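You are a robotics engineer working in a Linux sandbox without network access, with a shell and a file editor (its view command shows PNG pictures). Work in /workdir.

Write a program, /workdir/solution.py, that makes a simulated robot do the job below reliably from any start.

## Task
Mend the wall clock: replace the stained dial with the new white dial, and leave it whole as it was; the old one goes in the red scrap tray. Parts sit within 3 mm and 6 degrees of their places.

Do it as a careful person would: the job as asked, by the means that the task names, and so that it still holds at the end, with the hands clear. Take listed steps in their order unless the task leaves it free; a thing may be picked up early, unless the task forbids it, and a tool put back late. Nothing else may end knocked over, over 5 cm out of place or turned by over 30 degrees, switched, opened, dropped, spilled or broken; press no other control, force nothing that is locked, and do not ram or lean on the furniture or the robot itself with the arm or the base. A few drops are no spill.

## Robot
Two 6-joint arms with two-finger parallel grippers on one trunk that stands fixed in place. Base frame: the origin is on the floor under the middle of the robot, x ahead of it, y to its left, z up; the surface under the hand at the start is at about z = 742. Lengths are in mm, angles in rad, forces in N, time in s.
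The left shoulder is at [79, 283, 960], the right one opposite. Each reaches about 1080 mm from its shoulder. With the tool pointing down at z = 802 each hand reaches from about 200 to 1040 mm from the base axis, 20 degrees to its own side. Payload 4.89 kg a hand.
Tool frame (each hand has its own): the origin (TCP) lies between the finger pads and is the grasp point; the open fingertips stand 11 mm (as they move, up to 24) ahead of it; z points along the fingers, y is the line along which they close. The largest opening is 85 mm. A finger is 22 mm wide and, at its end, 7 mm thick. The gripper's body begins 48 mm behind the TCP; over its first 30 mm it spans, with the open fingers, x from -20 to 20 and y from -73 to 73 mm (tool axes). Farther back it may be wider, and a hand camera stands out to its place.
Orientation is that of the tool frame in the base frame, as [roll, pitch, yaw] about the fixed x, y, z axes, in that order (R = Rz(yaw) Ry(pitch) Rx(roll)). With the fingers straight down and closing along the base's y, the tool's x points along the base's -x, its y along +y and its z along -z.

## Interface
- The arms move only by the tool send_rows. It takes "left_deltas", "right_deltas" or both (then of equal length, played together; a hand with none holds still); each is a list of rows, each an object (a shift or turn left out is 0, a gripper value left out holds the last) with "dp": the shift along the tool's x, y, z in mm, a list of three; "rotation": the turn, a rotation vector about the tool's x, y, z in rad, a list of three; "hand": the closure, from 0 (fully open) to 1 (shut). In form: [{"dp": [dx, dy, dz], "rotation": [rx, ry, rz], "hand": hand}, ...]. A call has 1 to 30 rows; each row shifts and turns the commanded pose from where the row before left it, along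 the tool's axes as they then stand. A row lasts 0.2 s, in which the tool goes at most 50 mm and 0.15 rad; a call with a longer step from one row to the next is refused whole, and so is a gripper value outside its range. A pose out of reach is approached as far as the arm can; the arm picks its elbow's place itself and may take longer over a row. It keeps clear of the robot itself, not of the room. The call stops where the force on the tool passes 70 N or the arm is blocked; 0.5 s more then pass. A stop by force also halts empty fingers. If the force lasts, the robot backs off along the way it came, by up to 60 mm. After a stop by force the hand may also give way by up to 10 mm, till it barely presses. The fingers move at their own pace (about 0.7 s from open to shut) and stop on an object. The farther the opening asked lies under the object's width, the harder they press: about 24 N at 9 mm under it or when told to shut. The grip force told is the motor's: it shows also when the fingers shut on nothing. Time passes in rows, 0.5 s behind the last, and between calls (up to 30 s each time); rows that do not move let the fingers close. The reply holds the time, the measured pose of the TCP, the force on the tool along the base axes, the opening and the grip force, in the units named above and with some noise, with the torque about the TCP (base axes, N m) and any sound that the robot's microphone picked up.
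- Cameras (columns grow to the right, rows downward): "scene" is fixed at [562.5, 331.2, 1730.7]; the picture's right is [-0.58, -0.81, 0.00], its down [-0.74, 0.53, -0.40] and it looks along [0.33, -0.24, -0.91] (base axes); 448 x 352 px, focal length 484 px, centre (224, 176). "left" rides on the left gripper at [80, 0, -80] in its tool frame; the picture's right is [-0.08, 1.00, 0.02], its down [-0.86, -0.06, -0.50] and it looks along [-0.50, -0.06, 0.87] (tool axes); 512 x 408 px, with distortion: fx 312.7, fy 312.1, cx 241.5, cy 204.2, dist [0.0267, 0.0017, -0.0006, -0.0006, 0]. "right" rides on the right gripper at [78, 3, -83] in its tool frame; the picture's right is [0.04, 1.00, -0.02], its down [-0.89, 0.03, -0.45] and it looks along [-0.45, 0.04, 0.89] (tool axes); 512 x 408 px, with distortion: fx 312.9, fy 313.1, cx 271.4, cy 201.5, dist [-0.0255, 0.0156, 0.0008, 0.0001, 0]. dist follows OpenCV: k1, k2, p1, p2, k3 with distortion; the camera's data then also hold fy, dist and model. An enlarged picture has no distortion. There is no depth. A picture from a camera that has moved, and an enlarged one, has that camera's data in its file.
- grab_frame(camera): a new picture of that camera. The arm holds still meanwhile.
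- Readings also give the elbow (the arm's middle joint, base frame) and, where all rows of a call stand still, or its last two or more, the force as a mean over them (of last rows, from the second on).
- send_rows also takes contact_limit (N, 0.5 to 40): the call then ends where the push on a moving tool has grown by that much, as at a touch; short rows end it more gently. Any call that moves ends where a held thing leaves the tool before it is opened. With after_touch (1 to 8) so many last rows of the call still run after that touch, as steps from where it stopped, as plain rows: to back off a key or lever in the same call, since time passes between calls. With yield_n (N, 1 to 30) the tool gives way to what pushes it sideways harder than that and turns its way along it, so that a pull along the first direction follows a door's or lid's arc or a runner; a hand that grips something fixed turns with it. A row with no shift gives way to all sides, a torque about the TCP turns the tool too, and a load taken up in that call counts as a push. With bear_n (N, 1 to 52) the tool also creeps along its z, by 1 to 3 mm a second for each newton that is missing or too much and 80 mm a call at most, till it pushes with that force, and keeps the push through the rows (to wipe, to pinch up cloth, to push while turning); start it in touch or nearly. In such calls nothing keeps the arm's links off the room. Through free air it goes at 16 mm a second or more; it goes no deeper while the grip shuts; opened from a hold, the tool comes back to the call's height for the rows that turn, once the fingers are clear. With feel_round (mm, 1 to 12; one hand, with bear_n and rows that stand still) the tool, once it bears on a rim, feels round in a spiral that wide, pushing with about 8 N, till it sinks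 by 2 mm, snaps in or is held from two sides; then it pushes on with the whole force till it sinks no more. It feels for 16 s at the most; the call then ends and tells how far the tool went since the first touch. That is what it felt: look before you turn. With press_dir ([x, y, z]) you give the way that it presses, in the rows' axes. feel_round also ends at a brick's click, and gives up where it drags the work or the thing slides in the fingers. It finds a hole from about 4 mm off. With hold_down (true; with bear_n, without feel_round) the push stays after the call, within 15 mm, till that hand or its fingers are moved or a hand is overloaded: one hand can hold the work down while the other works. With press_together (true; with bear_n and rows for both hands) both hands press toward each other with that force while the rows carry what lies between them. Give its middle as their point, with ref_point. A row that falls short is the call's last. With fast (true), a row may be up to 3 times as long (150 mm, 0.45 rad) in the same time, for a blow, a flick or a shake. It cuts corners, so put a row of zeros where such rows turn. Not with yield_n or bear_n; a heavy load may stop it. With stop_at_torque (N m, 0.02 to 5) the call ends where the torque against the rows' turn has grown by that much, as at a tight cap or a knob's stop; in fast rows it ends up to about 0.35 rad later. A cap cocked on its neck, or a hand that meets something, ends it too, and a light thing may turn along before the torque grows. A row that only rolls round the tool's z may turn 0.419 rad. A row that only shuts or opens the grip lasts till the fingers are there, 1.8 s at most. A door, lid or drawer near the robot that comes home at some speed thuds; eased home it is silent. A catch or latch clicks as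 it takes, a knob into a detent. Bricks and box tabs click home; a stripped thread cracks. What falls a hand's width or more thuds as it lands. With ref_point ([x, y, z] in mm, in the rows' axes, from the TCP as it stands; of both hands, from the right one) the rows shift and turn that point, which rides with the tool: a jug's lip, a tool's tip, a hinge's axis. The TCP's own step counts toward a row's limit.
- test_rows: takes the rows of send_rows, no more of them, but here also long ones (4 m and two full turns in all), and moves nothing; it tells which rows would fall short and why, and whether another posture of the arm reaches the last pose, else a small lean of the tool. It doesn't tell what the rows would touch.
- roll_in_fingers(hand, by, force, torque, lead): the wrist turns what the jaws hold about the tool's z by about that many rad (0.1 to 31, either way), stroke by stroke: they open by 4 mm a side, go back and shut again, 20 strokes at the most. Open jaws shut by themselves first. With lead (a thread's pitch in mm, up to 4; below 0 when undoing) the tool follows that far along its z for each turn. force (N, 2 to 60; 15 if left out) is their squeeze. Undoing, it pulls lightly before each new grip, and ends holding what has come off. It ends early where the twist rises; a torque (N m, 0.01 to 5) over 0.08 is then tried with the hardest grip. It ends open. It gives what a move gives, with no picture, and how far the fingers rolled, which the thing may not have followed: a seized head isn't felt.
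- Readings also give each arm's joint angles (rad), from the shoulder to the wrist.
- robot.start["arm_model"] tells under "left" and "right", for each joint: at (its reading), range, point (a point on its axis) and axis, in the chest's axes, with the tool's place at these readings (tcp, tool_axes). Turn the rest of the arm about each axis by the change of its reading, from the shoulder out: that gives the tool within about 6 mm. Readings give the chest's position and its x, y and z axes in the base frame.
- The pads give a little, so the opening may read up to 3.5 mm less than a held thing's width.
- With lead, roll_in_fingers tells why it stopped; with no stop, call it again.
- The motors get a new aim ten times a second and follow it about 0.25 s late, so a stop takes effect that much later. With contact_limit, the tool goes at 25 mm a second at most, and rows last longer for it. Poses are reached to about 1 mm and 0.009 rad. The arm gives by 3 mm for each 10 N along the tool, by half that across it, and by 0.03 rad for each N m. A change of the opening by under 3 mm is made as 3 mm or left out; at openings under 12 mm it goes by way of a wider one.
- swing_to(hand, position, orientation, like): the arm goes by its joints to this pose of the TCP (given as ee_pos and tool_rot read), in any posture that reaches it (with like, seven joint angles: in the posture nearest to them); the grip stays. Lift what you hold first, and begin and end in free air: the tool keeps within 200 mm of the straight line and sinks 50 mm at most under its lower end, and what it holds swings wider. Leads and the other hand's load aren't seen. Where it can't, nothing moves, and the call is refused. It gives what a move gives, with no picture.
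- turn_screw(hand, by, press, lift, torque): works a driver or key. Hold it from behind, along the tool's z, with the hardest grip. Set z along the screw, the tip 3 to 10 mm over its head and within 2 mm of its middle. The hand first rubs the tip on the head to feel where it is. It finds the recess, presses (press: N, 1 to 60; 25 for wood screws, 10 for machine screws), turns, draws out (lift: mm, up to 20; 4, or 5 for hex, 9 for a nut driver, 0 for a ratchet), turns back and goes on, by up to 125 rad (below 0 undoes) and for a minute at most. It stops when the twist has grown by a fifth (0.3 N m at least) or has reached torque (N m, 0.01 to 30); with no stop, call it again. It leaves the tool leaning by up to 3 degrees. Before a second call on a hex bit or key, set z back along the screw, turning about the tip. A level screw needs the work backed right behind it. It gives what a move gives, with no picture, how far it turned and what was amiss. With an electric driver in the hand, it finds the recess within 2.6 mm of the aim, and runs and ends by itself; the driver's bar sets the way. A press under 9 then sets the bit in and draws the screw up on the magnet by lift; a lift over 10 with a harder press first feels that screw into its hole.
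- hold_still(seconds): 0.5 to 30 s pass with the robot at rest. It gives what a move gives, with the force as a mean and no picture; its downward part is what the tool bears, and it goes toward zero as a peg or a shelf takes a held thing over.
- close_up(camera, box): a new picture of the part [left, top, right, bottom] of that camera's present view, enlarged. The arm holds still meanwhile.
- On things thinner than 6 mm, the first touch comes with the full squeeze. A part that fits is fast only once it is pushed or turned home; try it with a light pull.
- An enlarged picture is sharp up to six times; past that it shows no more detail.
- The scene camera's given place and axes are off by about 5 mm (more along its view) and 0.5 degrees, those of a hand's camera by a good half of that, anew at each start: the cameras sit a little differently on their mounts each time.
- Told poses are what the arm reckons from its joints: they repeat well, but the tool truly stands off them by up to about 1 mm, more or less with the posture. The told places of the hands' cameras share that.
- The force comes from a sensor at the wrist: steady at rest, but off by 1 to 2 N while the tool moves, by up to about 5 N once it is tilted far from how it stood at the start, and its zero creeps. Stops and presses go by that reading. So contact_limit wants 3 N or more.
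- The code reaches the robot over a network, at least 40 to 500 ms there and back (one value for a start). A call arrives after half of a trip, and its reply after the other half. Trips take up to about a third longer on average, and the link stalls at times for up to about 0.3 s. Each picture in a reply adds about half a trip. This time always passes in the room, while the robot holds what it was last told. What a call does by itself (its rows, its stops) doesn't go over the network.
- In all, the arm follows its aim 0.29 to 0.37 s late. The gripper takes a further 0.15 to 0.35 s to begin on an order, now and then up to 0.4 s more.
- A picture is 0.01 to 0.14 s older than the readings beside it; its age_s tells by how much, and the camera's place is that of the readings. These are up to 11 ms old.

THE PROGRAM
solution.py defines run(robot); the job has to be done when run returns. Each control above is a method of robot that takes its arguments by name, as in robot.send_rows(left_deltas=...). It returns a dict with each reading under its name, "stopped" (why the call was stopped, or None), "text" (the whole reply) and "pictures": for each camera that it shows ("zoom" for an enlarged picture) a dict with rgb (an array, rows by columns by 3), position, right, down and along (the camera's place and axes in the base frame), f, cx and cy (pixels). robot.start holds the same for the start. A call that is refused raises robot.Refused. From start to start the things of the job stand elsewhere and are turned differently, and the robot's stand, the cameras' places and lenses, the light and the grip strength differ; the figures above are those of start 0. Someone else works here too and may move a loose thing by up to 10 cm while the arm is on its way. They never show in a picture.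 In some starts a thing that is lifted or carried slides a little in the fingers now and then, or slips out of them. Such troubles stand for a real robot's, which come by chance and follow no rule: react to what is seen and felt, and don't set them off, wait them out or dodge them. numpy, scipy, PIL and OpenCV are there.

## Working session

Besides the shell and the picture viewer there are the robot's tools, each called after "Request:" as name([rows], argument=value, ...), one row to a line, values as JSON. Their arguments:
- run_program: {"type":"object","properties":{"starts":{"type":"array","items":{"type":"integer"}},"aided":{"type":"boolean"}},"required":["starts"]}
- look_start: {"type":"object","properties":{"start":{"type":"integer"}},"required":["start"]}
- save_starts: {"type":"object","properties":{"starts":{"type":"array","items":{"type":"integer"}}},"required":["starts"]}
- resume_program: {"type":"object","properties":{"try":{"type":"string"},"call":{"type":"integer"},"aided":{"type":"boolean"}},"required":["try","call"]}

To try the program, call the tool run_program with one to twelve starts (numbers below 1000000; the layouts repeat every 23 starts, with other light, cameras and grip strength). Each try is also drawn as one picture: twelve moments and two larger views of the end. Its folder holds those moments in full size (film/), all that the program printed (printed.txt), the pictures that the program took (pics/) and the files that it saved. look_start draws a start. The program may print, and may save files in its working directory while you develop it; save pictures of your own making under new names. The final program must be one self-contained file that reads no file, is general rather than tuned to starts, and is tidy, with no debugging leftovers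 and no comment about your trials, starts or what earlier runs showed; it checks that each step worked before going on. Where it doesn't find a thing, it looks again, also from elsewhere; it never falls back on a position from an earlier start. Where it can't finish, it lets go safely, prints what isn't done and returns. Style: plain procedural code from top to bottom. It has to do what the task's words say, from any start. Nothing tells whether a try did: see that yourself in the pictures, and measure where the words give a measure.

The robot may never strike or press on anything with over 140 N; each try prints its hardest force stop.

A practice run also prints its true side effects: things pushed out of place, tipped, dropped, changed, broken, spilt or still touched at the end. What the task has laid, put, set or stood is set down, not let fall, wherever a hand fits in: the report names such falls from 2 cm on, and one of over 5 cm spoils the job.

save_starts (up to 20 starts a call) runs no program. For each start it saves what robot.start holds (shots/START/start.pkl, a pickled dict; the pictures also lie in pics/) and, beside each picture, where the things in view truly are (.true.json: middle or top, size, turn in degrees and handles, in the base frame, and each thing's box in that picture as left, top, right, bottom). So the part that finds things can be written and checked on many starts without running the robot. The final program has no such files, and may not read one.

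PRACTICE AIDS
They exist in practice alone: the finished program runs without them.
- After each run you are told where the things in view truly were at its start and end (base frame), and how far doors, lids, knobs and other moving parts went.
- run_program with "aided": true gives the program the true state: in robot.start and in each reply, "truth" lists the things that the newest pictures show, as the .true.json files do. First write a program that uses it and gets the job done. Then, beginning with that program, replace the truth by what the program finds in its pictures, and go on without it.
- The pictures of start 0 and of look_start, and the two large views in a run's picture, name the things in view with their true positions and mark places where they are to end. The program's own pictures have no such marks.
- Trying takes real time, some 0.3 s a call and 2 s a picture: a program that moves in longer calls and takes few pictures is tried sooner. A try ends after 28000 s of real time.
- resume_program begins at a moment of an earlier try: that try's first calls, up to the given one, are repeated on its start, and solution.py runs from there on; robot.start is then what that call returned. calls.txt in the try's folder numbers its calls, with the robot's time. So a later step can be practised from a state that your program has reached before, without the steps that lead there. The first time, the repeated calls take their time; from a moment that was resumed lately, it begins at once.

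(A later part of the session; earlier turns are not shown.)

```bash
cd /workdir && cat src/80_task.py
```

```text
# ---------------------------------------------------------------- handling parts

ARM_STIFFNESS = 2.2


def holding(w, hand):
    """Whether the fingers stand as far apart as the part in hand is wide."""
    gap = w.now[hand + "_finger_gap"]
    width = BULK[w.held][0][3] if abs(w.grip[2, 1]) > 0.7 else WIDTH[w.held]
    return 0.7 < gap < 8 if w.held in DIALS else abs(gap - width * w.scale) < 4


def height_over(w, hand, tool):
    return w.now[hand + "_ee_pos"][2] - tool[2, 3]


def touch(w, hand, tool):
    """Lower the fingers till they touch, which should be at this pose."""
    move(w, hand, [raised(tool, HOVER)], 4, contact_limit=5)
    settle(w, hand, raised(tool, HOVER))
    if not follow(w, hand, [raised(tool, -7)], 1, contact_limit=4):
        raise Setback("the fingers did not meet the clock")


def bear(w, hand, force):
    """Press straight down with this force, till the hand is moved again."""
    send(w, hand, [{}] * 12, bear_n=force, press_dir=(-w.aim[hand][2, :3]).tolist(), hold_down=True)
    w.aim[hand] = raised(tool_pose(w, hand), -w.now[hand + "_force"][2] / ARM_STIFFNESS)


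def way_in(tool):
    """The poses by which the second hand comes in from its side to just over a pose."""
    over = raised(tool, HOVER)
    return [frame(-50 * unit(over[:3, 2] * [1, 1, 0])) @ over @ frame((0, 0, -80)), over @ frame((0, 0, -45)), over]


def lend_hand(w, helper, tool, gap):
    """Bring the second hand's fingers to touch the clock beside the first."""
    aside, *rest_of_way = way_in(tool)
    move(w, helper, route(w, helper, aside, 85), 40, gap)
    move(w, helper, rest_of_way, 5, contact_limit=8)
    touch(w, helper, tool)


def withdraw(w, helper):
    """Take the second hand off the clock and out of the way. Fingers that spring back may stop a move, which then goes on."""
    if apart(w.aim[helper], rest_pose(w, helper)) > 5:
        aside, back, over = way_in(raised(tool_pose(w, helper), 2))
        for pose, step in ((over, 3), (back, 10), (aside, 15)):
            for _ in range(3):
                if not follow(w, helper, [pose], step):
                    break
        rest(w, helper)


def pull_off(w, hand, name):
    """Pull the held part out of its catch, harder each time, while the other hand holds the clock down."""
    helper, start, slack = OTHER[hand], w.aim[hand], w.now[hand + "_force"][2]
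    tools, costs, gap = steadying_poses(w, helper, name)
    tools, (costs,) = side_by_side(start[None], WIDTH[name], tools, costs, gap)
    free = False
    try:
        if not np.isfinite(costs.min()):
            raise Setback("the other hand cannot hold the clock down")
        lend_hand(w, helper, tools[costs.argmin()], gap)
        for hold, stretch in ((20, 5), (30, 9), (45, 14), (52, 20)) if name == "bezel" else ((20, 8), (35, 17), (48, 27), (52, 38)):
            bear(w, helper, hold)
            stopped = follow(w, hand, [raised(start, stretch)], 2)
            free = "pop" in w.heard or (height_over(w, hand, start) > 4 and slack - w.now[hand + "_force"][2] < 5 and holding(w, hand))
            if free or stopped:
                break
        if not free:
            raise Setback(f"the {name} did not come off")
    finally:
        if not free:
            follow(w, hand, [start if holding(w, hand) else w.aim[hand]], 2)
            set_gap(w, hand, opening(w, name))
        withdraw(w, helper)


def pick_up(w, name, goal):
    """Take a part and lift it clear. Returns the hand, and the goal and place that the grip was chosen for."""
    for _ in range(4):
        hand, grip, next_goal, place = plan_move(w, name, goal)
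        expected, was = w.pose[name] @ grip, whereabouts(w, name)
        travel(w, hand, raised(expected, 55), opening(w, name) + (16 if name in SMALL else 0))
        locate(w, hand, name)
        tool = w.pose[name] @ grip
        if whereabouts(w, name) != was:
            raise Setback(f"the {name} does not lie as it did")
        if apart(tool, expected) < 15 and np.linalg.norm(turn_of(inverse(tool) @ expected)) < 0.15 and np.isfinite(strain(w, hand, tool)):
            break
    else:
        raise Setback(f"the {name} was never where it had been seen")
    if not np.allclose(w.aim[hand], raised(expected, 55)):
        travel(w, hand, raised(tool, 55), opening(w, name))
    move(w, hand, [raised(tool, 45), raised(tool, 20)], 10, opening(w, name))
    settle(w, hand, raised(tool, 20))
    if follow(w, hand, [tool], 4, contact_limit=5) and height_over(w, hand, tool) > 2.5:
        raise Setback(f"the fingers met something above the {name}")
    w.held, w.holder, w.heard = name, hand, ""
    set_gap(w, hand, 0)
    w.grip = inverse(w.pose[name]) @ tool_pose(w, hand)
    if not holding(w, hand):
        let_go(w, hand)
        raise Setback(f"the fingers missed the {name}")
    if name in w.stack:
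        if name in CLICKING:
            pull_off(w, hand, name)
        else:
            move(w, hand, [raised(w.aim[hand], 7)], 0.7)
        w.stack.remove(name)
        del w.fitted[len(w.stack):]
        move(w, hand, [raised(tool, max(height_over(w, hand, tool) + 2, post_top(w) + 8 - w.pose[name][2, 3]))], 4)
    else:
        move(w, hand, [raised(w.aim[hand], 20)], 4)
    return hand, next_goal, place


def post_top(w):
    return w.bench + 63 * w.scale


def hover_pose(w, goal, place):
    """Where the tool holds a part for the last look before it goes down to its place."""
    return raised(place, post_top(w) + 24 - place[2, 3] if goal == "clock" else 45) @ w.grip


def look_past_load(w, hand, goal):
    """Measure how the held part sits. Returns the pictures, less what that part hides."""
    if not holding(w, hand):
        raise Setback(f"the {w.held} is no longer in the fingers")
    views = [look(w, hand)]
    post = apply(w.pose["case"], grid((-10, 10), (-10, 10), (45, 63)) * w.scale)
    if w.held in SMALL:
        points = corners_of(w, w.held, views[0].tool @ inverse(w.grip), 10)
        views.append(look_closely(w, hand, np.vstack([points, post]) if goal == "clock" else points))
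    if not measure_grip(w, views[-1]) and goal == "clock":
        raise Setback(f"the {w.held} is not to be seen in the fingers")
    views = [behind(w, view, w.held) for view in views]
    if goal == "clock" and not w.stack and in_sight(w, views[0], w.pose["case"], NOON_MARKS) > 0.7:
        points = np.vstack([post, apply(w.pose["case"], NOON_MARKS[:, :3] * w.scale)])
        views.append(behind(w, look_closely(w, hand, points), w.held))
    return views


def vantage(w, hand, view, above, goal):
    """A tool pose near `above` from which fingers and load, as this view shows them, hide least of the goal."""
    if goal == "tray":
        groups = [apply(w.pose["tray"], grid((-0.5, 0, 0.5), (-0.5, 0, 0.5), [1]) * [*w.tray_size, TRAY_RIM])] * 3
    else:
        groups = [apply(w.pose["case"], edges[:, :3] * w.scale) for edges in (line(32 * UP, 66 * UP, 5), NOON_MARKS, circle(75, 32, 20))]
    tools = scatter(above, 160, 20, (0, -0.6, 0.6), (0, 40, 80))
    cameras = inverse(tools @ inverse(view.tool) @ view.pose)
    clear = cv2.erode(view.clear, np.ones((21, 21)))
    hidden = sum(1 - sample(clear, pixels(view, apply(cameras, points))).mean(1) for points in groups)
    costs = (strain(w, hand, tools, 0, terrain(w, [w.held])) + 5 * hidden + apart(tools, above) / 200 + apart(tools, w.aim[hand]) / 400
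             + np.abs(wrap(yaw_of(tools) - yaw_of(above))) + (tools[:, 2, 3] - above[2, 3]) / 50 + (apart(tools, w.aim[hand]) < 15))
    return tools[costs.argmin()]


def line_up(w, hand, goal, place):
    """Bring the held part over its place, checking both by sight. Returns the place as it now is."""
    name, host = w.held, {"clock": "case", "tray": "tray"}.get(goal)
    on_host = inverse(w.pose[host]) @ place if host else None
    goal_known, views = True, None
    if goal == "clock" and name in DIALS:
        goal_known, views = False, look_past_load(w, hand, None)
    for _ in range(7):
        above = hover_pose(w, goal, place)
        if not np.isfinite(strain(w, hand, place @ w.grip)):
            raise Setback(f"the {name} cannot be put there as it is held")
        travel(w, hand, above if goal_known else vantage(w, hand, views[0], above, goal))
        views = look_past_load(w, hand, goal)
        if host:
            goal_known = track_clock(w, views) if goal == "clock" else track_tray(w, views[0])
            place = w.pose[host] @ on_host
        change = inverse(w.aim[hand]) @ hover_pose(w, goal, place)
        if goal_known and np.linalg.norm(place_of(change)) < 8 and np.linalg.norm(turn_of(change)) < 0.15:
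            return place
    raise Setback(f"the {name} could not be lined up with its place")


def fingertips_level(w, tool):
    """The height of the gripper's lowest point while it holds its part at this pose."""
    return apply(tool, gripper_points(WIDTH[w.held] * w.scale))[:, 2].min()


def let_go(w, hand):
    name = w.held
    w.pose[name] = tool_pose(w, hand) @ inverse(w.grip)
    set_gap(w, hand, opening(w, name))
    w.held = None
    clear = w.aim[hand] @ frame((0, 0, -12))
    move(w, hand, [clear, raised(clear, 43)], 7)


def set_down(w, hand, goal, place):
    """Lower the held part till it stands on the bench or in the tray, and let go."""
    name, ground = w.held, w.bench + TRAY_FLOOR * (goal == "tray")
    tool = line_up(w, hand, goal, place) @ w.grip
    tool = raised(tool, max(0, ground - fingertips_level(w, tool)))
    move(w, hand, [raised(tool, 40)], 6)
    touched = follow(w, hand, [raised(tool, 4)], 4, contact_limit=4) or follow(w, hand, [raised(tool, -6)], 0.8, contact_limit=3)
    if not touched or not holding(w, hand) or height_over(w, hand, tool) > 2.2 + w.setbacks + 2 * (name not in SMALL):
        w.bad_spots.append(place)
        raise Setback(f"the {name} did not come to stand at the right height")
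    let_go(w, hand)
    pose = w.pose[name] if tilt_of(w.pose[name]) > 0.3 else level(place_of(w.pose[name]), yaw_of(w.pose[name]))
    w.pose[name] = raised(pose, ground - apply(pose, hull_of(w, name))[:, 2].min())
    locate(w, hand, name)


def sits_true(w, name):
    """Whether a part is on its seat: sideways, in height, in tilt and, unless it is round, in turn."""
    off = inverse(seat_of(w, name)) @ w.pose[name]
    return np.hypot(*off[:2, 3]) < 2 and abs(off[2, 3]) < 2 and tilt_of(off) < 0.035 and (name in CLICKING or abs(yaw_of(off)) < 0.06)


def inspect(w, hand, name):
    """Measure how the part last put on sits on the clock."""
    locate(w, hand, "case")
    shape, seat, view = clock_shape(w, name), seat_of(w, name), w.last_view[hand]
    if name in SMALL:
        view = look_closely(w, hand, corners_of(w, name, seat, 14))
        seeds = scatter(seat, 0, 1, np.arange(-0.6, 0.61, 0.04) if name in POINTERS else (0,), np.arange(0, 9))
        pose, mark = search(w, [view], shape, seeds, 1, [0.2, 0.2, 1, 0.005, 0.005, 0.04 * (name in POINTERS)], tries=2)
    else:
        pose, mark = search(w, [view], shape, scatter(seat, 4, 2), 2, [1, 1, 2, 0.03, 0.03, 0], tries=1)
    pose = confirmed(w, [view], name, pose, mark, FREE)
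    if pose is None:
        w.lost = w.stack.pop()
        raise Setback(f"the {name} is not to be seen on the clock")
    w.pose[name] = pose
    if not sits_true(w, name):
        raise Setback(f"the {name} does not sit true")


def press_home(w, hand, name):
    """Press on a part with shut fingers, harder each time, till it snaps in: on the bezel, from both sides at once."""
    helper, top = OTHER[hand], top_of(w, name)
    across = (70 * w.scale if name == "bezel" else 0) * unit(np.array([0.4, SIDE[hand], 0]))
    tools, costs = touches(w, hand, top + across, (-0.2, 0, 0.2, 0.4, 0.6))
    costs += np.abs(wrap(yaw_of(tools) - yaw_of(w.aim[hand]))) / 4
    if name == "bezel":
        others, pairs = side_by_side(tools, 0, *helping_touches(w, helper, top - across))
        costs += pairs.min(1)
    if not np.isfinite(costs.min()):
        raise Setback(f"the {name} is out of reach for pressing")
    tool = tools[costs.argmin()]
    travel(w, hand, raised(tool, 30), 0)
    try:
        touch(w, hand, tool)
        if name == "bezel":
            lend_hand(w, helper, others[pairs[costs.argmin()].argmin()], 0)
        for force in (6, 12, 20, 30, 40, 52):
            for presser in (HANDS if name == "bezel" else [hand]):
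                bear(w, presser, force)
            if snapped(w):
                return
        follow(w, hand, [raised(w.aim[hand], -5)], 0.7)
        if not snapped(w):
            raise Setback(f"the {name} did not snap in")
    finally:
        follow(w, hand, [raised(tool, 6)], 3)
        withdraw(w, helper)
        follow(w, hand, [raised(tool, 50)], 10)
        w.aim[hand] = tool_pose(w, hand)


def snapped(w):
    return "snap" in w.heard or "click" in w.heard


def lower_to_seat(w, hand, place):
    """Lower the held part over the post. Returns whether it came to bear at the height of its seat."""
    name, tool = w.held, place @ w.grip
    if fingertips_level(w, tool) < place[2, 3] + 0.3:
        raise Setback(f"the fingers reach below the {name}")
    entry = 9 if name == "bezel" else post_top(w) + 3 - place[2, 3]
    move(w, hand, [raised(tool, height_over(w, hand, tool) - 5)], 4)
    move(w, hand, [raised(tool, entry)], 4, contact_limit=6)
    settle(w, hand, raised(tool, entry))
    w.heard = ""
    if name in CLICKING:
        touched = follow(w, hand, [raised(tool, -7)], 0.8, contact_limit=8)
    else:
        touched = (all(follow(w, hand, [raised(tool, 2)], step, contact_limit=6) for step in (1.6, 0.8, 0.8))
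                   or follow(w, hand, [raised(tool, -4)], 0.5, contact_limit=3))
    return touched and holding(w, hand) and abs(height_over(w, hand, tool)) < 2.5


def mount(w, hand):
    """Put the held part on its seat, check how it sits, and press it home if it clicks on."""
    name = w.held
    for twist in (0, 0.03, -0.03):
        place = line_up(w, hand, "clock", seat_of(w, name) @ level((0, 0, 0), twist * (name in DIALS)))
        if lower_to_seat(w, hand, place):
            break
        move(w, hand, [hover_pose(w, "clock", place)], 3)
    else:
        raise Setback(f"the {name} did not go down to its seat")
    let_go(w, hand)
    w.pose[name] = seat_of(w, name)
    w.stack.append(name)
    inspect(w, hand, name)
    if name in CLICKING and not snapped(w):
        press_home(w, hand, name)
    w.fitted.append(name)


# ---------------------------------------------------------------- the job

def recover(w):
    """After a setback: put down whatever is still held, and find again whatever has gone missing."""
    hand, name = w.holder, w.held
    if name in w.stack:
        w.held = None
    elif name and holding(w, hand):
        places, costs = places_for(w, name, "bench", w.grip[None])
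        costs = costs + reach_costs(w, hand, name, places @ w.grip)
        set_down(w, hand, "bench", places[costs.argmin(), 0])
    elif name:
        w.pose[name], w.held, w.lost = tool_pose(w, hand) @ inverse(w.grip), None, name
    if w.lost:
        if not find_again(w, hand, w.lost):
            raise Setback(f"the {w.lost} was not found")
        w.lost = None
    if not w.clock_known and not strays(w):
        locate(w, w.main, "case")


def strays(w):
    """The parts that lie neither on their seats nor flat on the ground, the topmost first."""
    return sorted((name for name in SEATS if whereabouts(w, name) == "astray"), key=lambda name: -w.pose[name][2, 3])


def steps_left(w):
    """What is still to be done as things now stand: pairs of a part and where it has to go."""
    good = 0
    while good < len(w.fitted) and sits_true(w, w.fitted[good]):
        good += 1
    off = strays(w) + w.stack[good:][::-1] + ["stained dial"] * (whereabouts(w, "stained dial") == "bench")
    if off == w.stack[good:] == MENDED[good:good + 1]:
        off = []
    return [(name, "tray" if name == "stained dial" else "bench") for name in off] + [(name, "clock") for name in MENDED[good:]]


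def look_over(w):
    """A last look at the clock and into the tray."""
    for name in ("case", "stained dial"):
        spot = place_of(w.pose[name])
        hand = min(HANDS, key=lambda each: np.linalg.norm(spot - w.shoulder[each]))
        go_and_see(w, hand, spot, 240)
        locate(w, hand, name)
    locate(w, hand, "tray")


def mend(w):
    """Do step after step, each chosen anew from how things stand, and try again after setbacks."""
    for _ in range(50):
        try:
            if not w.stock_taken:
                take_stock(w)
            recover(w)
            for name, goal in steps_left(w)[:1]:
                hand, goal, place = pick_up(w, name, goal)
                if goal == "clock":
                    mount(w, hand)
                else:
                    set_down(w, hand, goal, place)
                w.setbacks = 0
            if not steps_left(w):
                look_over(w)
            if not steps_left(w):
                return
        except (Setback, w.robot.Refused, ValueError, cv2.error) as setback:
            print(f"Setback: {setback}")
            w.setbacks += 1
            if w.setbacks > 6:
                break
    raise Setback("there were too many setbacks")


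def stand_clear(w):
    """Put down what is still in the fingers, right where it is, and take both arms back."""
    if w.held and w.held not in w.stack:
        hand = w.holder
        follow(w, hand, [raised(w.aim[hand], w.bench - fingertips_level(w, w.aim[hand]))], 4, contact_limit=4)
        set_gap(w, hand, opening(w, w.held))
    w.held = None
    for hand in HANDS:
        follow(w, hand, route(w, hand, rest_pose(w, hand), w.now[hand + "_finger_gap"]), 30)


def new_world(robot):
    """All that the program knows, as it stands before it has looked at anything."""
    start, nowhere = robot.start, (heading(0.0), -np.inf)
    w = SimpleNamespace(robot=robot, now=start, heard="", held=None, holder=None, grip=None, lost=None,
                        stock_taken=False, bad_spots=[], setbacks=0, dice=np.random.default_rng(0),
                        clutter=np.zeros(MAP_CELLS.shape[:2]), front=nowhere, wall=nowhere,
                        bench=BENCH_ABOUT, scale=1.0, pose={}, clock_known=True, fitted=[],
                        stack=["stained dial", "hour hand", "minute hand", "cap", "bezel"],
                        tweak={camera: np.eye(4) for camera in ("scene", *HANDS)}, mount={}, last_view={})
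    w.aim = {hand: tool_pose(w, hand) for hand in HANDS}
    w.shoulder = {hand: np.add(start["chest position"], start["arm_model"][hand]["point"][0]) for hand in HANDS}
    return w


def run(robot):
    w = new_world(robot)
    try:
        mend(w)
        print("The clock is mended and the stained dial lies in the tray.")
    except Setback as setback:
        left = ", ".join(f"{name} to the {goal}" for name, goal in steps_left(w)) if w.stock_taken else "everything"
        print(f"Stopped: {setback}. Not done: {left or 'the last check'}.")
    finally:
        stand_clear(w)
```

```bash
cd /workdir && cat src/70_plan.py src/50_motion.py
```

```text
# ---------------------------------------------------------------- choosing grips and places

WALL_FLARE = 0.195
HOVER = 4.0
STRADDLE = 62.0
WIDTH = {"bezel": 25.0, "cap": 16.0, "hour hand": 18.0, "minute hand": 18.0, "stained dial": 3.0, "white dial": 3.0}


def opening(w, name):
    return 13.0 if name in DIALS else WIDTH[name] * w.scale + 14


def pinches(places, yaws, rolls, leans, depth):
    """Tool poses whose pads, however they lean, are centred on `places` and reach `depth` below them."""
    side, slant = np.where(leans < 0, -1.0, 1.0), np.maximum(np.abs(leans), 1e-6)
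    ahead = np.minimum(21 * np.cos(slant) - np.maximum(0, depth - 21 * np.sin(slant)) * np.tan(slant), depth / np.tan(slant))
    low_corner = np.c_[-side * (ahead - depth * np.tan(slant)) / 2, 0 * side, np.full(len(side), -depth)]
    return (level(places, yaws) @ frame(turn=np.outer(rolls, [1, 0, 0])) @ frame(low_corner) @ FINGERS_DOWN
            @ frame(turn=np.outer(leans, [0, 1, 0])) @ frame(np.outer(side, [10.5, 0, 0])))


def grips_for(w, name):
    """The ways to hold a part, as tool poses in its frame, with a cost for each."""
    s = w.scale
    if name in SMALL:
        askew = (0, -0.35, 0.35) if name in POINTERS else np.arange(-2, 4) * np.pi / 6
        end, askew, leans = grid((0, np.pi), askew, (0, -0.15, 0.15, -0.3, 0.3)).T
        top = (10 if name in POINTERS else 11) * s
        grips = pinches(top * UP, end + askew, 0 * leans, leans, top - 1.6)
        costs = 6 * np.abs(leans) + (2.0 if name in POINTERS else 0.3) * (askew != 0) + 0.6 * (end == 0)
    else:
        leans = [0] if name == "bezel" else (-0.3, -0.15, 0, 0.2, 0.4, 0.6, 0.8)
        where, side, leans = grid(np.radians(np.arange(30, 331, 10)), (-1, 1), leans).T
        radius, top, depth, flare = (73.2, 30, 11, 0) if name == "bezel" else (63.4, 16, 13 * s - 1.5, WALL_FLARE)
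        grips = pinches((radius * heading(where) + top * UP) * s, where + side * np.pi / 2, side * flare, leans, depth)
        costs = 4 * leans ** 2 + 2 * np.maximum(0, -leans)
    return grips @ frame((0, 0, -tip_length(WIDTH[name] * s))), costs


def tumbled_grips(w, name):
    """The ways to hold a small part that lies any way up: across its hub or by the hub's two ends."""
    pose, tip = w.pose[name], tip_length(WIDTH[name])
    askew = np.r_[np.arange(16) * np.pi / 8, np.arctan2(pose[2, 1], pose[2, 0]) + np.array([0, np.pi])]
    middles = np.vstack([level(5 * UP * w.scale, askew),
                         frame(BULK[name][0][3] / 2 * UP * w.scale, [(np.pi / 2, 0, 0), (-np.pi / 2, 0, 0)])])
    swing, along, deep = grid(np.arange(0, 6.28, np.pi / 20), (-7, -3, 0, 3, 7), (0, 3.4)).T
    grips = np.vstack(middles[:, None] @ frame(turn=np.outer(swing, [0, 1, 0])) @ frame(np.c_[along, 0 * deep, deep - tip]))
    costs = np.tile(np.abs(along) / 5 + (deep == 0), len(middles)) + 2 * (np.pi - tilt_of(pose @ grips))
    blade = apply(inverse(grips), blade_of(SHAPES[name])[:, :3] * w.scale)
    on_blade = ((np.abs(blade[..., 0]) < 12) & (np.abs(blade[..., 1]) > 8) & (blade[..., 2] < tip + 0.7)).any(1)
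    good = ~on_blade & (tilt_of(pose @ grips) > np.pi - 1.15) & (np.abs((pose @ grips)[:, 2, 1]) < 0.5)
    return grips[good], costs[good]


def crowding(w, name, tools):
    """A cost for each tool pose by how much of the gripper, closing on a part, would be inside other things or near them."""
    shut, wide = WIDTH[name] * w.scale / 2, opening(w, name) / 2
    across = np.linspace(shut + 3, wide + 7, 5)
    points = apply(tools, np.vstack([gripper_points(2 * wide), grid(np.linspace(-11, 11, 5), np.r_[across, -across], tip_length(2 * shut) - np.array([0, 8]))]))
    inside, near = ((points[..., 2] < terrain(w, [name], points[..., :2], margin)).sum(1) for margin in (0, 2.5))
    return np.where(inside < 16, inside + near / 5, np.inf)


def standing(w, name, grips):
    """By grip: the pose over the ground, as upright as the tool can lean, in which a part is let go; and its cost."""
    leaning = FINGERS_DOWN @ frame(turn=np.outer(np.arange(-0.6, 0.95, 0.1), [0, 1, 0]))
    poses = np.vstack([np.tile(np.eye(4), (1, len(grips), 1, 1)), leaning[:, None] @ inverse(grips)])
    poses[..., :3, 3] = 0
    tools = poses @ grips
    lowest = np.minimum(apply(poses, hull_of(w, name))[..., 2].min(-1), apply(tools, gripper_points(WIDTH[name]))[..., 2].min(-1) - 0.5)
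    costs = np.where(tools[..., 2, 2] < -0.55, 6 * tilt_of(poses) - lowest / 2, np.inf)
    return raised(poses, -lowest)[costs.argmin(0), np.arange(len(grips))], costs.min(0)


def touches(w, hand, point, leans, gap=0.0, short=(0,)):
    """Tool poses that put the fingertips on a point, or so far short of it, from all sides; with a cost for each."""
    yaws, leans, short = grid(np.radians(np.arange(0, 360, 15)), leans, short).T
    tools = pinches(point, yaws, 0 * leans, leans, 0.01) @ frame((0, 0, -tip_length(gap)))
    tools = frame(-short[:, None] * unit(tools[:, :3, 2] * [1, 1, 0])) @ tools
    return tools, 2 * leans ** 2 + (short / 17) ** 3 + strain(w, hand, raised(tools, 3), gap, terrain(w))


def helping_touches(w, helper, point, gap=0.0, short=(0,)):
    """Touches for the second hand, which leans away to its own side: poses, costs and the fingers' opening."""
    tools, costs = touches(w, helper, point, np.r_[-9:-5, 6:12] / 10, gap, short)
    tips = grid((-11, 0, 11), np.outer((-1, 1), (gap / 2, gap / 2 + 7)).ravel(), tip_length(gap) - np.arange(0, 31, 6))
    points = apply(tools, np.vstack([tips, gripper_points(gap)]))
    over = points[..., 2] - terrain(w, (), points[..., :2], 3) - 0.25 * np.clip(points[..., 2] - point[2], 0, 28)
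    return tools, np.where(over.min(1) > -1, costs + 4 + 4 * SIDE[helper] * unit(tools[:, :2, 2])[:, 1], np.inf), gap


def side_by_side(tools, gap, others, costs, other_gap):
    """The best of the second hand's poses, and their costs beside each of the first hand's poses."""
    best = np.argsort(costs)[:300]
    room = room_between(tools, gap, raised(others[best], HOVER), other_gap)
    return others[best], np.where(room > 4, costs[best] + np.maximum(0, 14 - room) / 3, np.inf)


def steadying_poses(w, helper, name):
    """Touches that hold the clock down at its middle while a part is pulled off: on the cap, or on the dial either side of it."""
    if name == "bezel":
        return helping_touches(w, helper, top_of(w, "cap"))
    return helping_touches(w, helper, place_of(seat_of(w, "hour hand")), STRADDLE, np.arange(0, 31, 5))


def tray_places(w, grips):
    """Poses of the old dial in the tray that leave room for its tab and the outer finger: by turn and by grip."""
    turns = level((0, 0, 0), np.radians(np.arange(0, 360, 10)))[:, None]
    dial = np.vstack([65 * heading(np.radians(np.arange(0, 360, 10))), grid([75], (-6, 6), [0])]) * w.scale
    finger = apply(grips, grid((-11, 11), (-20, 20), (0, 20)))
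    points = apply(turns, np.concatenate([np.tile(dial, (len(grips), 1, 1)), finger], 1))[..., :2]
    room = (w.tray_size - 2 * TRAY_WALL - np.ptp(points, axis=2)).min(-1) / 2
    middles = np.concatenate([-(points.min(2) + points.max(2)) / 2, np.full(room.shape + (1,), TRAY_FLOOR)], -1)
    return w.pose["tray"] @ frame(middles) @ turns, np.maximum(0, min(12, room.max()) - room) / 3


def places_for(w, name, goal, grips):
    """The part's possible poses at a goal ("clock", "tray" or "bench"), by place and by grip, and their costs."""
    if goal == "tray":
        return tray_places(w, grips)
    if goal == "clock":
        return np.tile(seat_of(w, name), (1, len(grips), 1, 1)), np.zeros((1, len(grips)))
    tumbled = tilt_of(w.pose[name]) > 0.7
    spots, spot_costs = parking_places(w, name, np.arange(8) * np.pi / 4 if tumbled else (0, -0.8, 0.8), 160)
    spot_costs += 0 if tumbled else np.abs(wrap(yaw_of(spots) - yaw_of(w.pose[name])))
    poses, costs = standing(w, name, grips)
    return spots[:, None] @ poses, spot_costs[:, None] + costs


def reach_costs(w, hand, name, tools, ignoring=None):
    """The cost of handling a part at these tool poses and just above them."""
    return strain(w, hand, tools, opening(w, name), terrain(w, [name, ignoring])) / 2 + strain(w, hand, raised(tools, 60)) / 2


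def plan_move(w, name, goal):
    """Choose the hand, the grip and the place for taking a part to its goal.

    Where no grip serves both ends, the plan leads to a place on the bench from which one does."""
    grips, grip_costs = tumbled_grips(w, name) if name in SMALL and whereabouts(w, name) == "astray" else grips_for(w, name)
    here = grip_costs + crowding(w, name, w.pose[name] @ grips) + w.setbacks * w.dice.random(len(grips))
    best = np.argsort(here + standing(w, name, grips)[1])[:440]
    grips, grip_costs, tools = grips[best], grip_costs[best], w.pose[name] @ grips[best]
    hands = HANDS if name in DIALS else [w.main]
    places, place_costs = places_for(w, name, goal, grips)
    taking = {hand: here[best] + (hand != w.main) + (strain(w, hand, tools) + strain(w, hand, raised(tools, 60))) / 2 for hand in HANDS}
    if name in CLICKING and name in w.stack:
        taking[w.main] += side_by_side(tools, WIDTH[name], *steadying_poses(w, OTHER[w.main], name))[1].min(1)
    leaving = {hand: place_costs + reach_costs(w, hand, name, places @ grips, goal) for hand in hands}
    plans = []
    for hand in hands:
        costs = taking[hand] + leaving[hand]
        place, grip = np.unravel_index(costs.argmin(), costs.shape)
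        plans.append((costs.min(), hand, grips[grip], goal, places[place, grip]))
    if min(plan[0] for plan in plans) > (5 if name in DIALS else 1e6):
        stops, stop_costs = parking_places(w, name, np.radians(np.arange(0, 360, 30)), 600)
        there = {hand: reach_costs(w, hand, name, stops[:, None] @ grips) for hand in HANDS}
        onward = np.min([(there[hand] + grip_costs + (hand != w.main) + leaving[hand].min(0)).min(1) for hand in hands], axis=0)
        for hand in HANDS:
            costs = 2 + taking[hand] + there[hand] + (stop_costs + np.minimum(onward, 30))[:, None]
            place, grip = np.unravel_index(costs.argmin(), costs.shape)
            plans.append((costs.min(), hand, grips[grip], "bench", stops[place]))
    cost, *plan = min(plans, key=lambda each: each[0])
    if not np.isfinite(cost):
        raise Setback(f"no grip takes the {name} to the {goal}")
    return plan


# ---------------------------------------------------------------- moving the arms

TOOL_LENGTH, WRIST_LINK, WRIST_OFFSET = 242.0, 100.0, 134.0
LONGEST_SPAN, WIDEST_ROLL = 806.0, 2.95
SIDE = {"left": 1, "right": -1}
OTHER = {"left": "right", "right": "left"}
FINGERS_DOWN = frame(turn=(np.pi, 0, 0))


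def posture(w, hand, tools):
    """For tool poses: how far the arm stretches, the last joint's angle, and where the forearm ends."""
    x, z = tools[..., :3, 0], tools[..., :3, 2]
    wrist = place_of(tools) - TOOL_LENGTH * z - w.shoulder[hand]
    offset = SIDE[hand] * WRIST_OFFSET
    pan = np.arctan2(wrist[..., 1], wrist[..., 0]) + np.arcsin(np.clip(offset / np.hypot(wrist[..., 0], wrist[..., 1]), -1, 1))
    across = heading(pan + np.pi / 2)
    link = unit(np.cross(z, across))
    forearm_end = wrist - WRIST_LINK * link + offset * across
    roll = np.arctan2((np.cross(x, link) * z).sum(-1), -(link * x).sum(-1))
    return np.linalg.norm(forearm_end, axis=-1), roll, forearm_end + w.shoulder[hand]


def gripper_points(gap):
    """Points on the outside of the fingers, the gripper's body and its camera, in the tool frame."""
    half, tip = gap / 2, tip_length(gap)
    points = np.vstack([grid((-11, 0, 11), (half, half + 7), (tip,)), grid((-8, 8), (half + 13,), (tip - 5,)),
                        grid((-19, 19), (half + 4, half + 30), (tip - 44,)), grid((-20, 20), (0, 30, 60 + gap / 7), (-50,)),
                        grid((-42, 42), (-30, 30), (-80,)), grid((62, 84, 106), (-24, 0, 24), (-68,))])
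    return np.vstack([points, points * [1, -1, 1]])


def gripper_boxes(gap):
    """Boxes (low corner, high corner) round the half of the gripper, its camera and the wrist that lies at the tool's +y."""
    half, tip = gap / 2, tip_length(gap)
    sizes = ((11, half, half + 7, tip - 5, tip), (11, half, half + 14, tip - 24, tip - 5), (11, half, half + 14, tip - 40, tip - 24),
             (19, 0, half + 30, -44, tip - 40), (20, 0, 60 + gap / 7, -78, -44),
             (51, 0, 22, -190, -78), (40, 0, 40, -190, -78), (22, 0, 51, -190, -78), (58, 0, 58, -300, -190))
    return np.array([((-x, inner, back), (x, outer, front)) for x, inner, outer, back, front in sizes]
                    + [((40, 0, -120), (106, 24, -68))], np.float32)


def room_between(tools, gap, others, other_gap):
    """The least distance between the two grippers, by pose of the one and by pose of the other."""
    rooms = np.full((len(tools), len(others)), np.inf)
    between = inverse(tools)[:, None] @ others
    for poses, moved, fixed in ((between, other_gap, gap), (inverse(between), gap, other_gap)):
        points = np.vstack([grid(np.linspace(low[0], high[0], 3), np.unique([-high[1], -low[1], low[1], high[1]]), high[2:])
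                            for low, high in gripper_boxes(moved)])
        x, y, z = np.moveaxis(apply(poses.astype(np.float32), points.astype(np.float32)), 3, 0)
        folded = np.stack([x, np.abs(y), z])
        for low, high in gripper_boxes(fixed)[..., None, None, None]:
            rooms = np.minimum(rooms, np.sqrt(((folded - np.clip(folded, low, high)) ** 2).sum(0).min(2)))
    return rooms


def strain(w, hand, tools, gap=None, heights=None):
    """A cost for each tool pose: infinite where it is out of reach, too near the wall or into the terrain."""
    span, roll, forearm_end = posture(w, hand, tools)
    room = np.minimum(inside_border(w.wall, forearm_end) - 80, inside_border(w.wall, place_of(tools)) - 125)
    costs = np.maximum(0, span - 775) / 25 + np.abs(roll) / 8 + np.maximum(0, np.abs(roll) - 2.5) * 4 + np.maximum(0, 30 - room) / 20
    good = (span < LONGEST_SPAN) & (span > 330) & (np.abs(roll) < WIDEST_ROLL) & (room > 0)
    if heights is not None:
        points = apply(tools[good], gripper_points(gap))
        good[good] = (points[..., 2] > map_value(heights, points) - 1).all(-1)
    return np.where(good, costs, np.inf)


def send(w, hand, rows, **limits):
    w.now = w.robot.send_rows(**{hand + "_deltas": rows}, **limits)
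    listen(w, w.now)
    if w.now["stopped"]:
        w.aim[hand] = tool_pose(w, hand)
    return w.now["stopped"]


def follow(w, hand, poses, step, gap=None, **limits):
    """Take the tool through poses at `step` mm a row. Returns why it stopped short, if it did."""
    poses = np.array([w.aim[hand], *poses])
    legs = inverse(poses[:-1]) @ poses[1:]
    shifts, turns = place_of(legs), turn_of(legs)
    lengths = np.r_[0, np.cumsum(np.maximum(np.linalg.norm(shifts, axis=1) / step, np.linalg.norm(turns, axis=1) / 0.12) + 1e-9)]
    progress = np.interp(np.linspace(0, lengths[-1], int(np.ceil(lengths[-1])) + 1), lengths, np.arange(len(poses)))
    leg = np.minimum(progress.astype(int), len(legs) - 1)
    path = poses[leg] @ frame((progress - leg)[:, None] * shifts[leg], (progress - leg)[:, None] * turns[leg])
    rows = [{"dp": place_of(row).tolist(), "rotation": turn_of(row).tolist()} for row in inverse(path[:-1]) @ path[1:]]
    if gap is not None:
        rows[0]["hand"] = 1 - gap / 85
        rows += [{}] * (5 - len(rows))
    for first in range(0, len(rows), 29):
        if send(w, hand, rows[first:first + 29] + [{}], **limits):
            return w.now["stopped"]
    w.aim[hand] = poses[-1]
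    if np.linalg.norm(place_of(poses[-1]) - w.now[hand + "_ee_pos"]) > 15 + np.linalg.norm(w.now[hand + "_force"]):
        w.aim[hand] = tool_pose(w, hand)
        return "the arm fell short"
    return None


def move(w, hand, poses, step, gap=None, **limits):
    stopped = follow(w, hand, poses, step, gap, **limits)
    if stopped:
        raise Setback(stopped)


def settle(w, hand, goal):
    """Take out what the arm misses its aim by."""
    for _ in range(3):
        miss = inverse(goal) @ tool_pose(w, hand)
        if apart(goal, tool_pose(w, hand)) < 0.6 and np.linalg.norm(place_of(miss)) < 1 and np.linalg.norm(turn_of(miss)) < 0.008:
            return
        w.aim[hand] = goal @ frame(0.7 * place_of(miss), 0.6 * turn_of(miss))
        move(w, hand, [goal], 2)


def set_gap(w, hand, gap):
    send(w, hand, [{"hand": 1 - gap / 85}, {}])
    return w.now[hand + "_finger_gap"]


def route(w, hand, goal, gap):
    """Poses from here to the goal that keep the tool and its load over the terrain and the arm within its range."""
    start = w.aim[hand]
    progress = np.linspace(0, 1, 60)[:, None]
    swing = wrap(yaw_of(goal) - yaw_of(start))
    ways = []
    for turn in (swing, swing - np.copysign(2 * np.pi, swing)):
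        lean = turn_of(inverse(level((0, 0, 0), turn) @ start) @ goal)
        way = frame(turn=progress * turn * UP) @ start @ frame(turn=progress * lean)
        way[:, :3, 3] = place_of(start) + progress * (place_of(goal) - place_of(start))
        ways.append(way)
    way = min(ways, key=lambda poses: np.abs(np.diff(posture(w, hand, poses)[1])).sum())
    points = gripper_points(gap)
    if w.held and hand == w.holder:
        middles, radii, _ = bulk_of(w, w.held, np.eye(4))
        spokes = np.vstack([share * heading(np.arange(0, 6.28, 0.15)) for share in np.linspace(0.1, 1, 7)])
        points = np.vstack([points] + [apply(inverse(w.grip), middle + radius * spokes) for middle, radius in zip(middles, radii)])
    heights = np.maximum(ndimage.maximum_filter(terrain(w, [w.held]), footprint=disc(14)), w.bench + 25)
    for _ in range(4):
        swept = apply(way, points)
        needed = way[:, 2, 3] + np.maximum(0, (map_value(heights, swept) + 14 - swept[..., 2]).max(1))
        distance = apart(way, start) + 60 * np.abs(np.unwrap(yaw_of(way)) - yaw_of(start))
        way[:, 2, 3] = (needed - 0.7 * np.maximum(0, np.abs(distance[:, None] - distance) - 15)).max(1)
        excess = np.maximum(0, posture(w, hand, way)[0] - LONGEST_SPAN)
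        way[:, :2, 3] -= excess[:, None] * unit(way[:, :2, 3] - w.shoulder[hand][:2])
    return [*way, goal]


def rest_pose(w, hand):
    return level((430, 270 * SIDE[hand], BENCH_ABOUT + 320), np.pi) @ FINGERS_DOWN


def rest(w, hand):
    if apart(w.aim[hand], rest_pose(w, hand)) > 5:
        way = route(w, hand, rest_pose(w, hand), w.now[hand + "_finger_gap"])
        move(w, hand, way, 45)


def travel(w, hand, goal, gap=None):
    """Go to a pose in free air, with the other arm out of the way."""
    rest(w, OTHER[hand])
    way = route(w, hand, goal, max(gap or 0, w.now[hand + "_finger_gap"]))
    if way[0][2, 3] > w.aim[hand][2, 3] + 8:
        move(w, hand, way[:1], 15)
    move(w, hand, way, 24 if w.held else 40, gap)


def go_and_see(w, hand, point, distance, yaw=None, lean=0.0):
    """Take a hand's camera to where it sees a point from this far, and look."""
    choices = grid(np.radians(np.arange(0, 360, 15)), (-0.6, -0.4, -0.2, 0, 0.2, 0.4), (distance, distance + 40, distance + 90))
    tools = level(point, choices[:, 0]) @ FINGERS_DOWN @ frame(turn=np.outer(choices[:, 1], [0, 1, 0]))
    tools = tools @ frame(-place_of(w.mount[hand]) - np.outer(choices[:, 2], unit(np.array([-0.4, 0, 1]))))
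    wanted = yaw_of(w.aim[hand]) if yaw is None else yaw
    costs = (strain(w, hand, tools, 85, terrain(w) + 25) + np.abs(wrap(choices[:, 0] - wanted)) * (0.3 if yaw is None else 2)
             + 2 * np.abs(choices[:, 1] - lean) + (choices[:, 2] - distance) / 50)
    if not np.isfinite(costs.min()):
        raise Setback(f"the {hand} camera cannot get to see {np.round(point)}")
    travel(w, hand, tools[costs.argmin()], 85)
    return look(w, hand)
```

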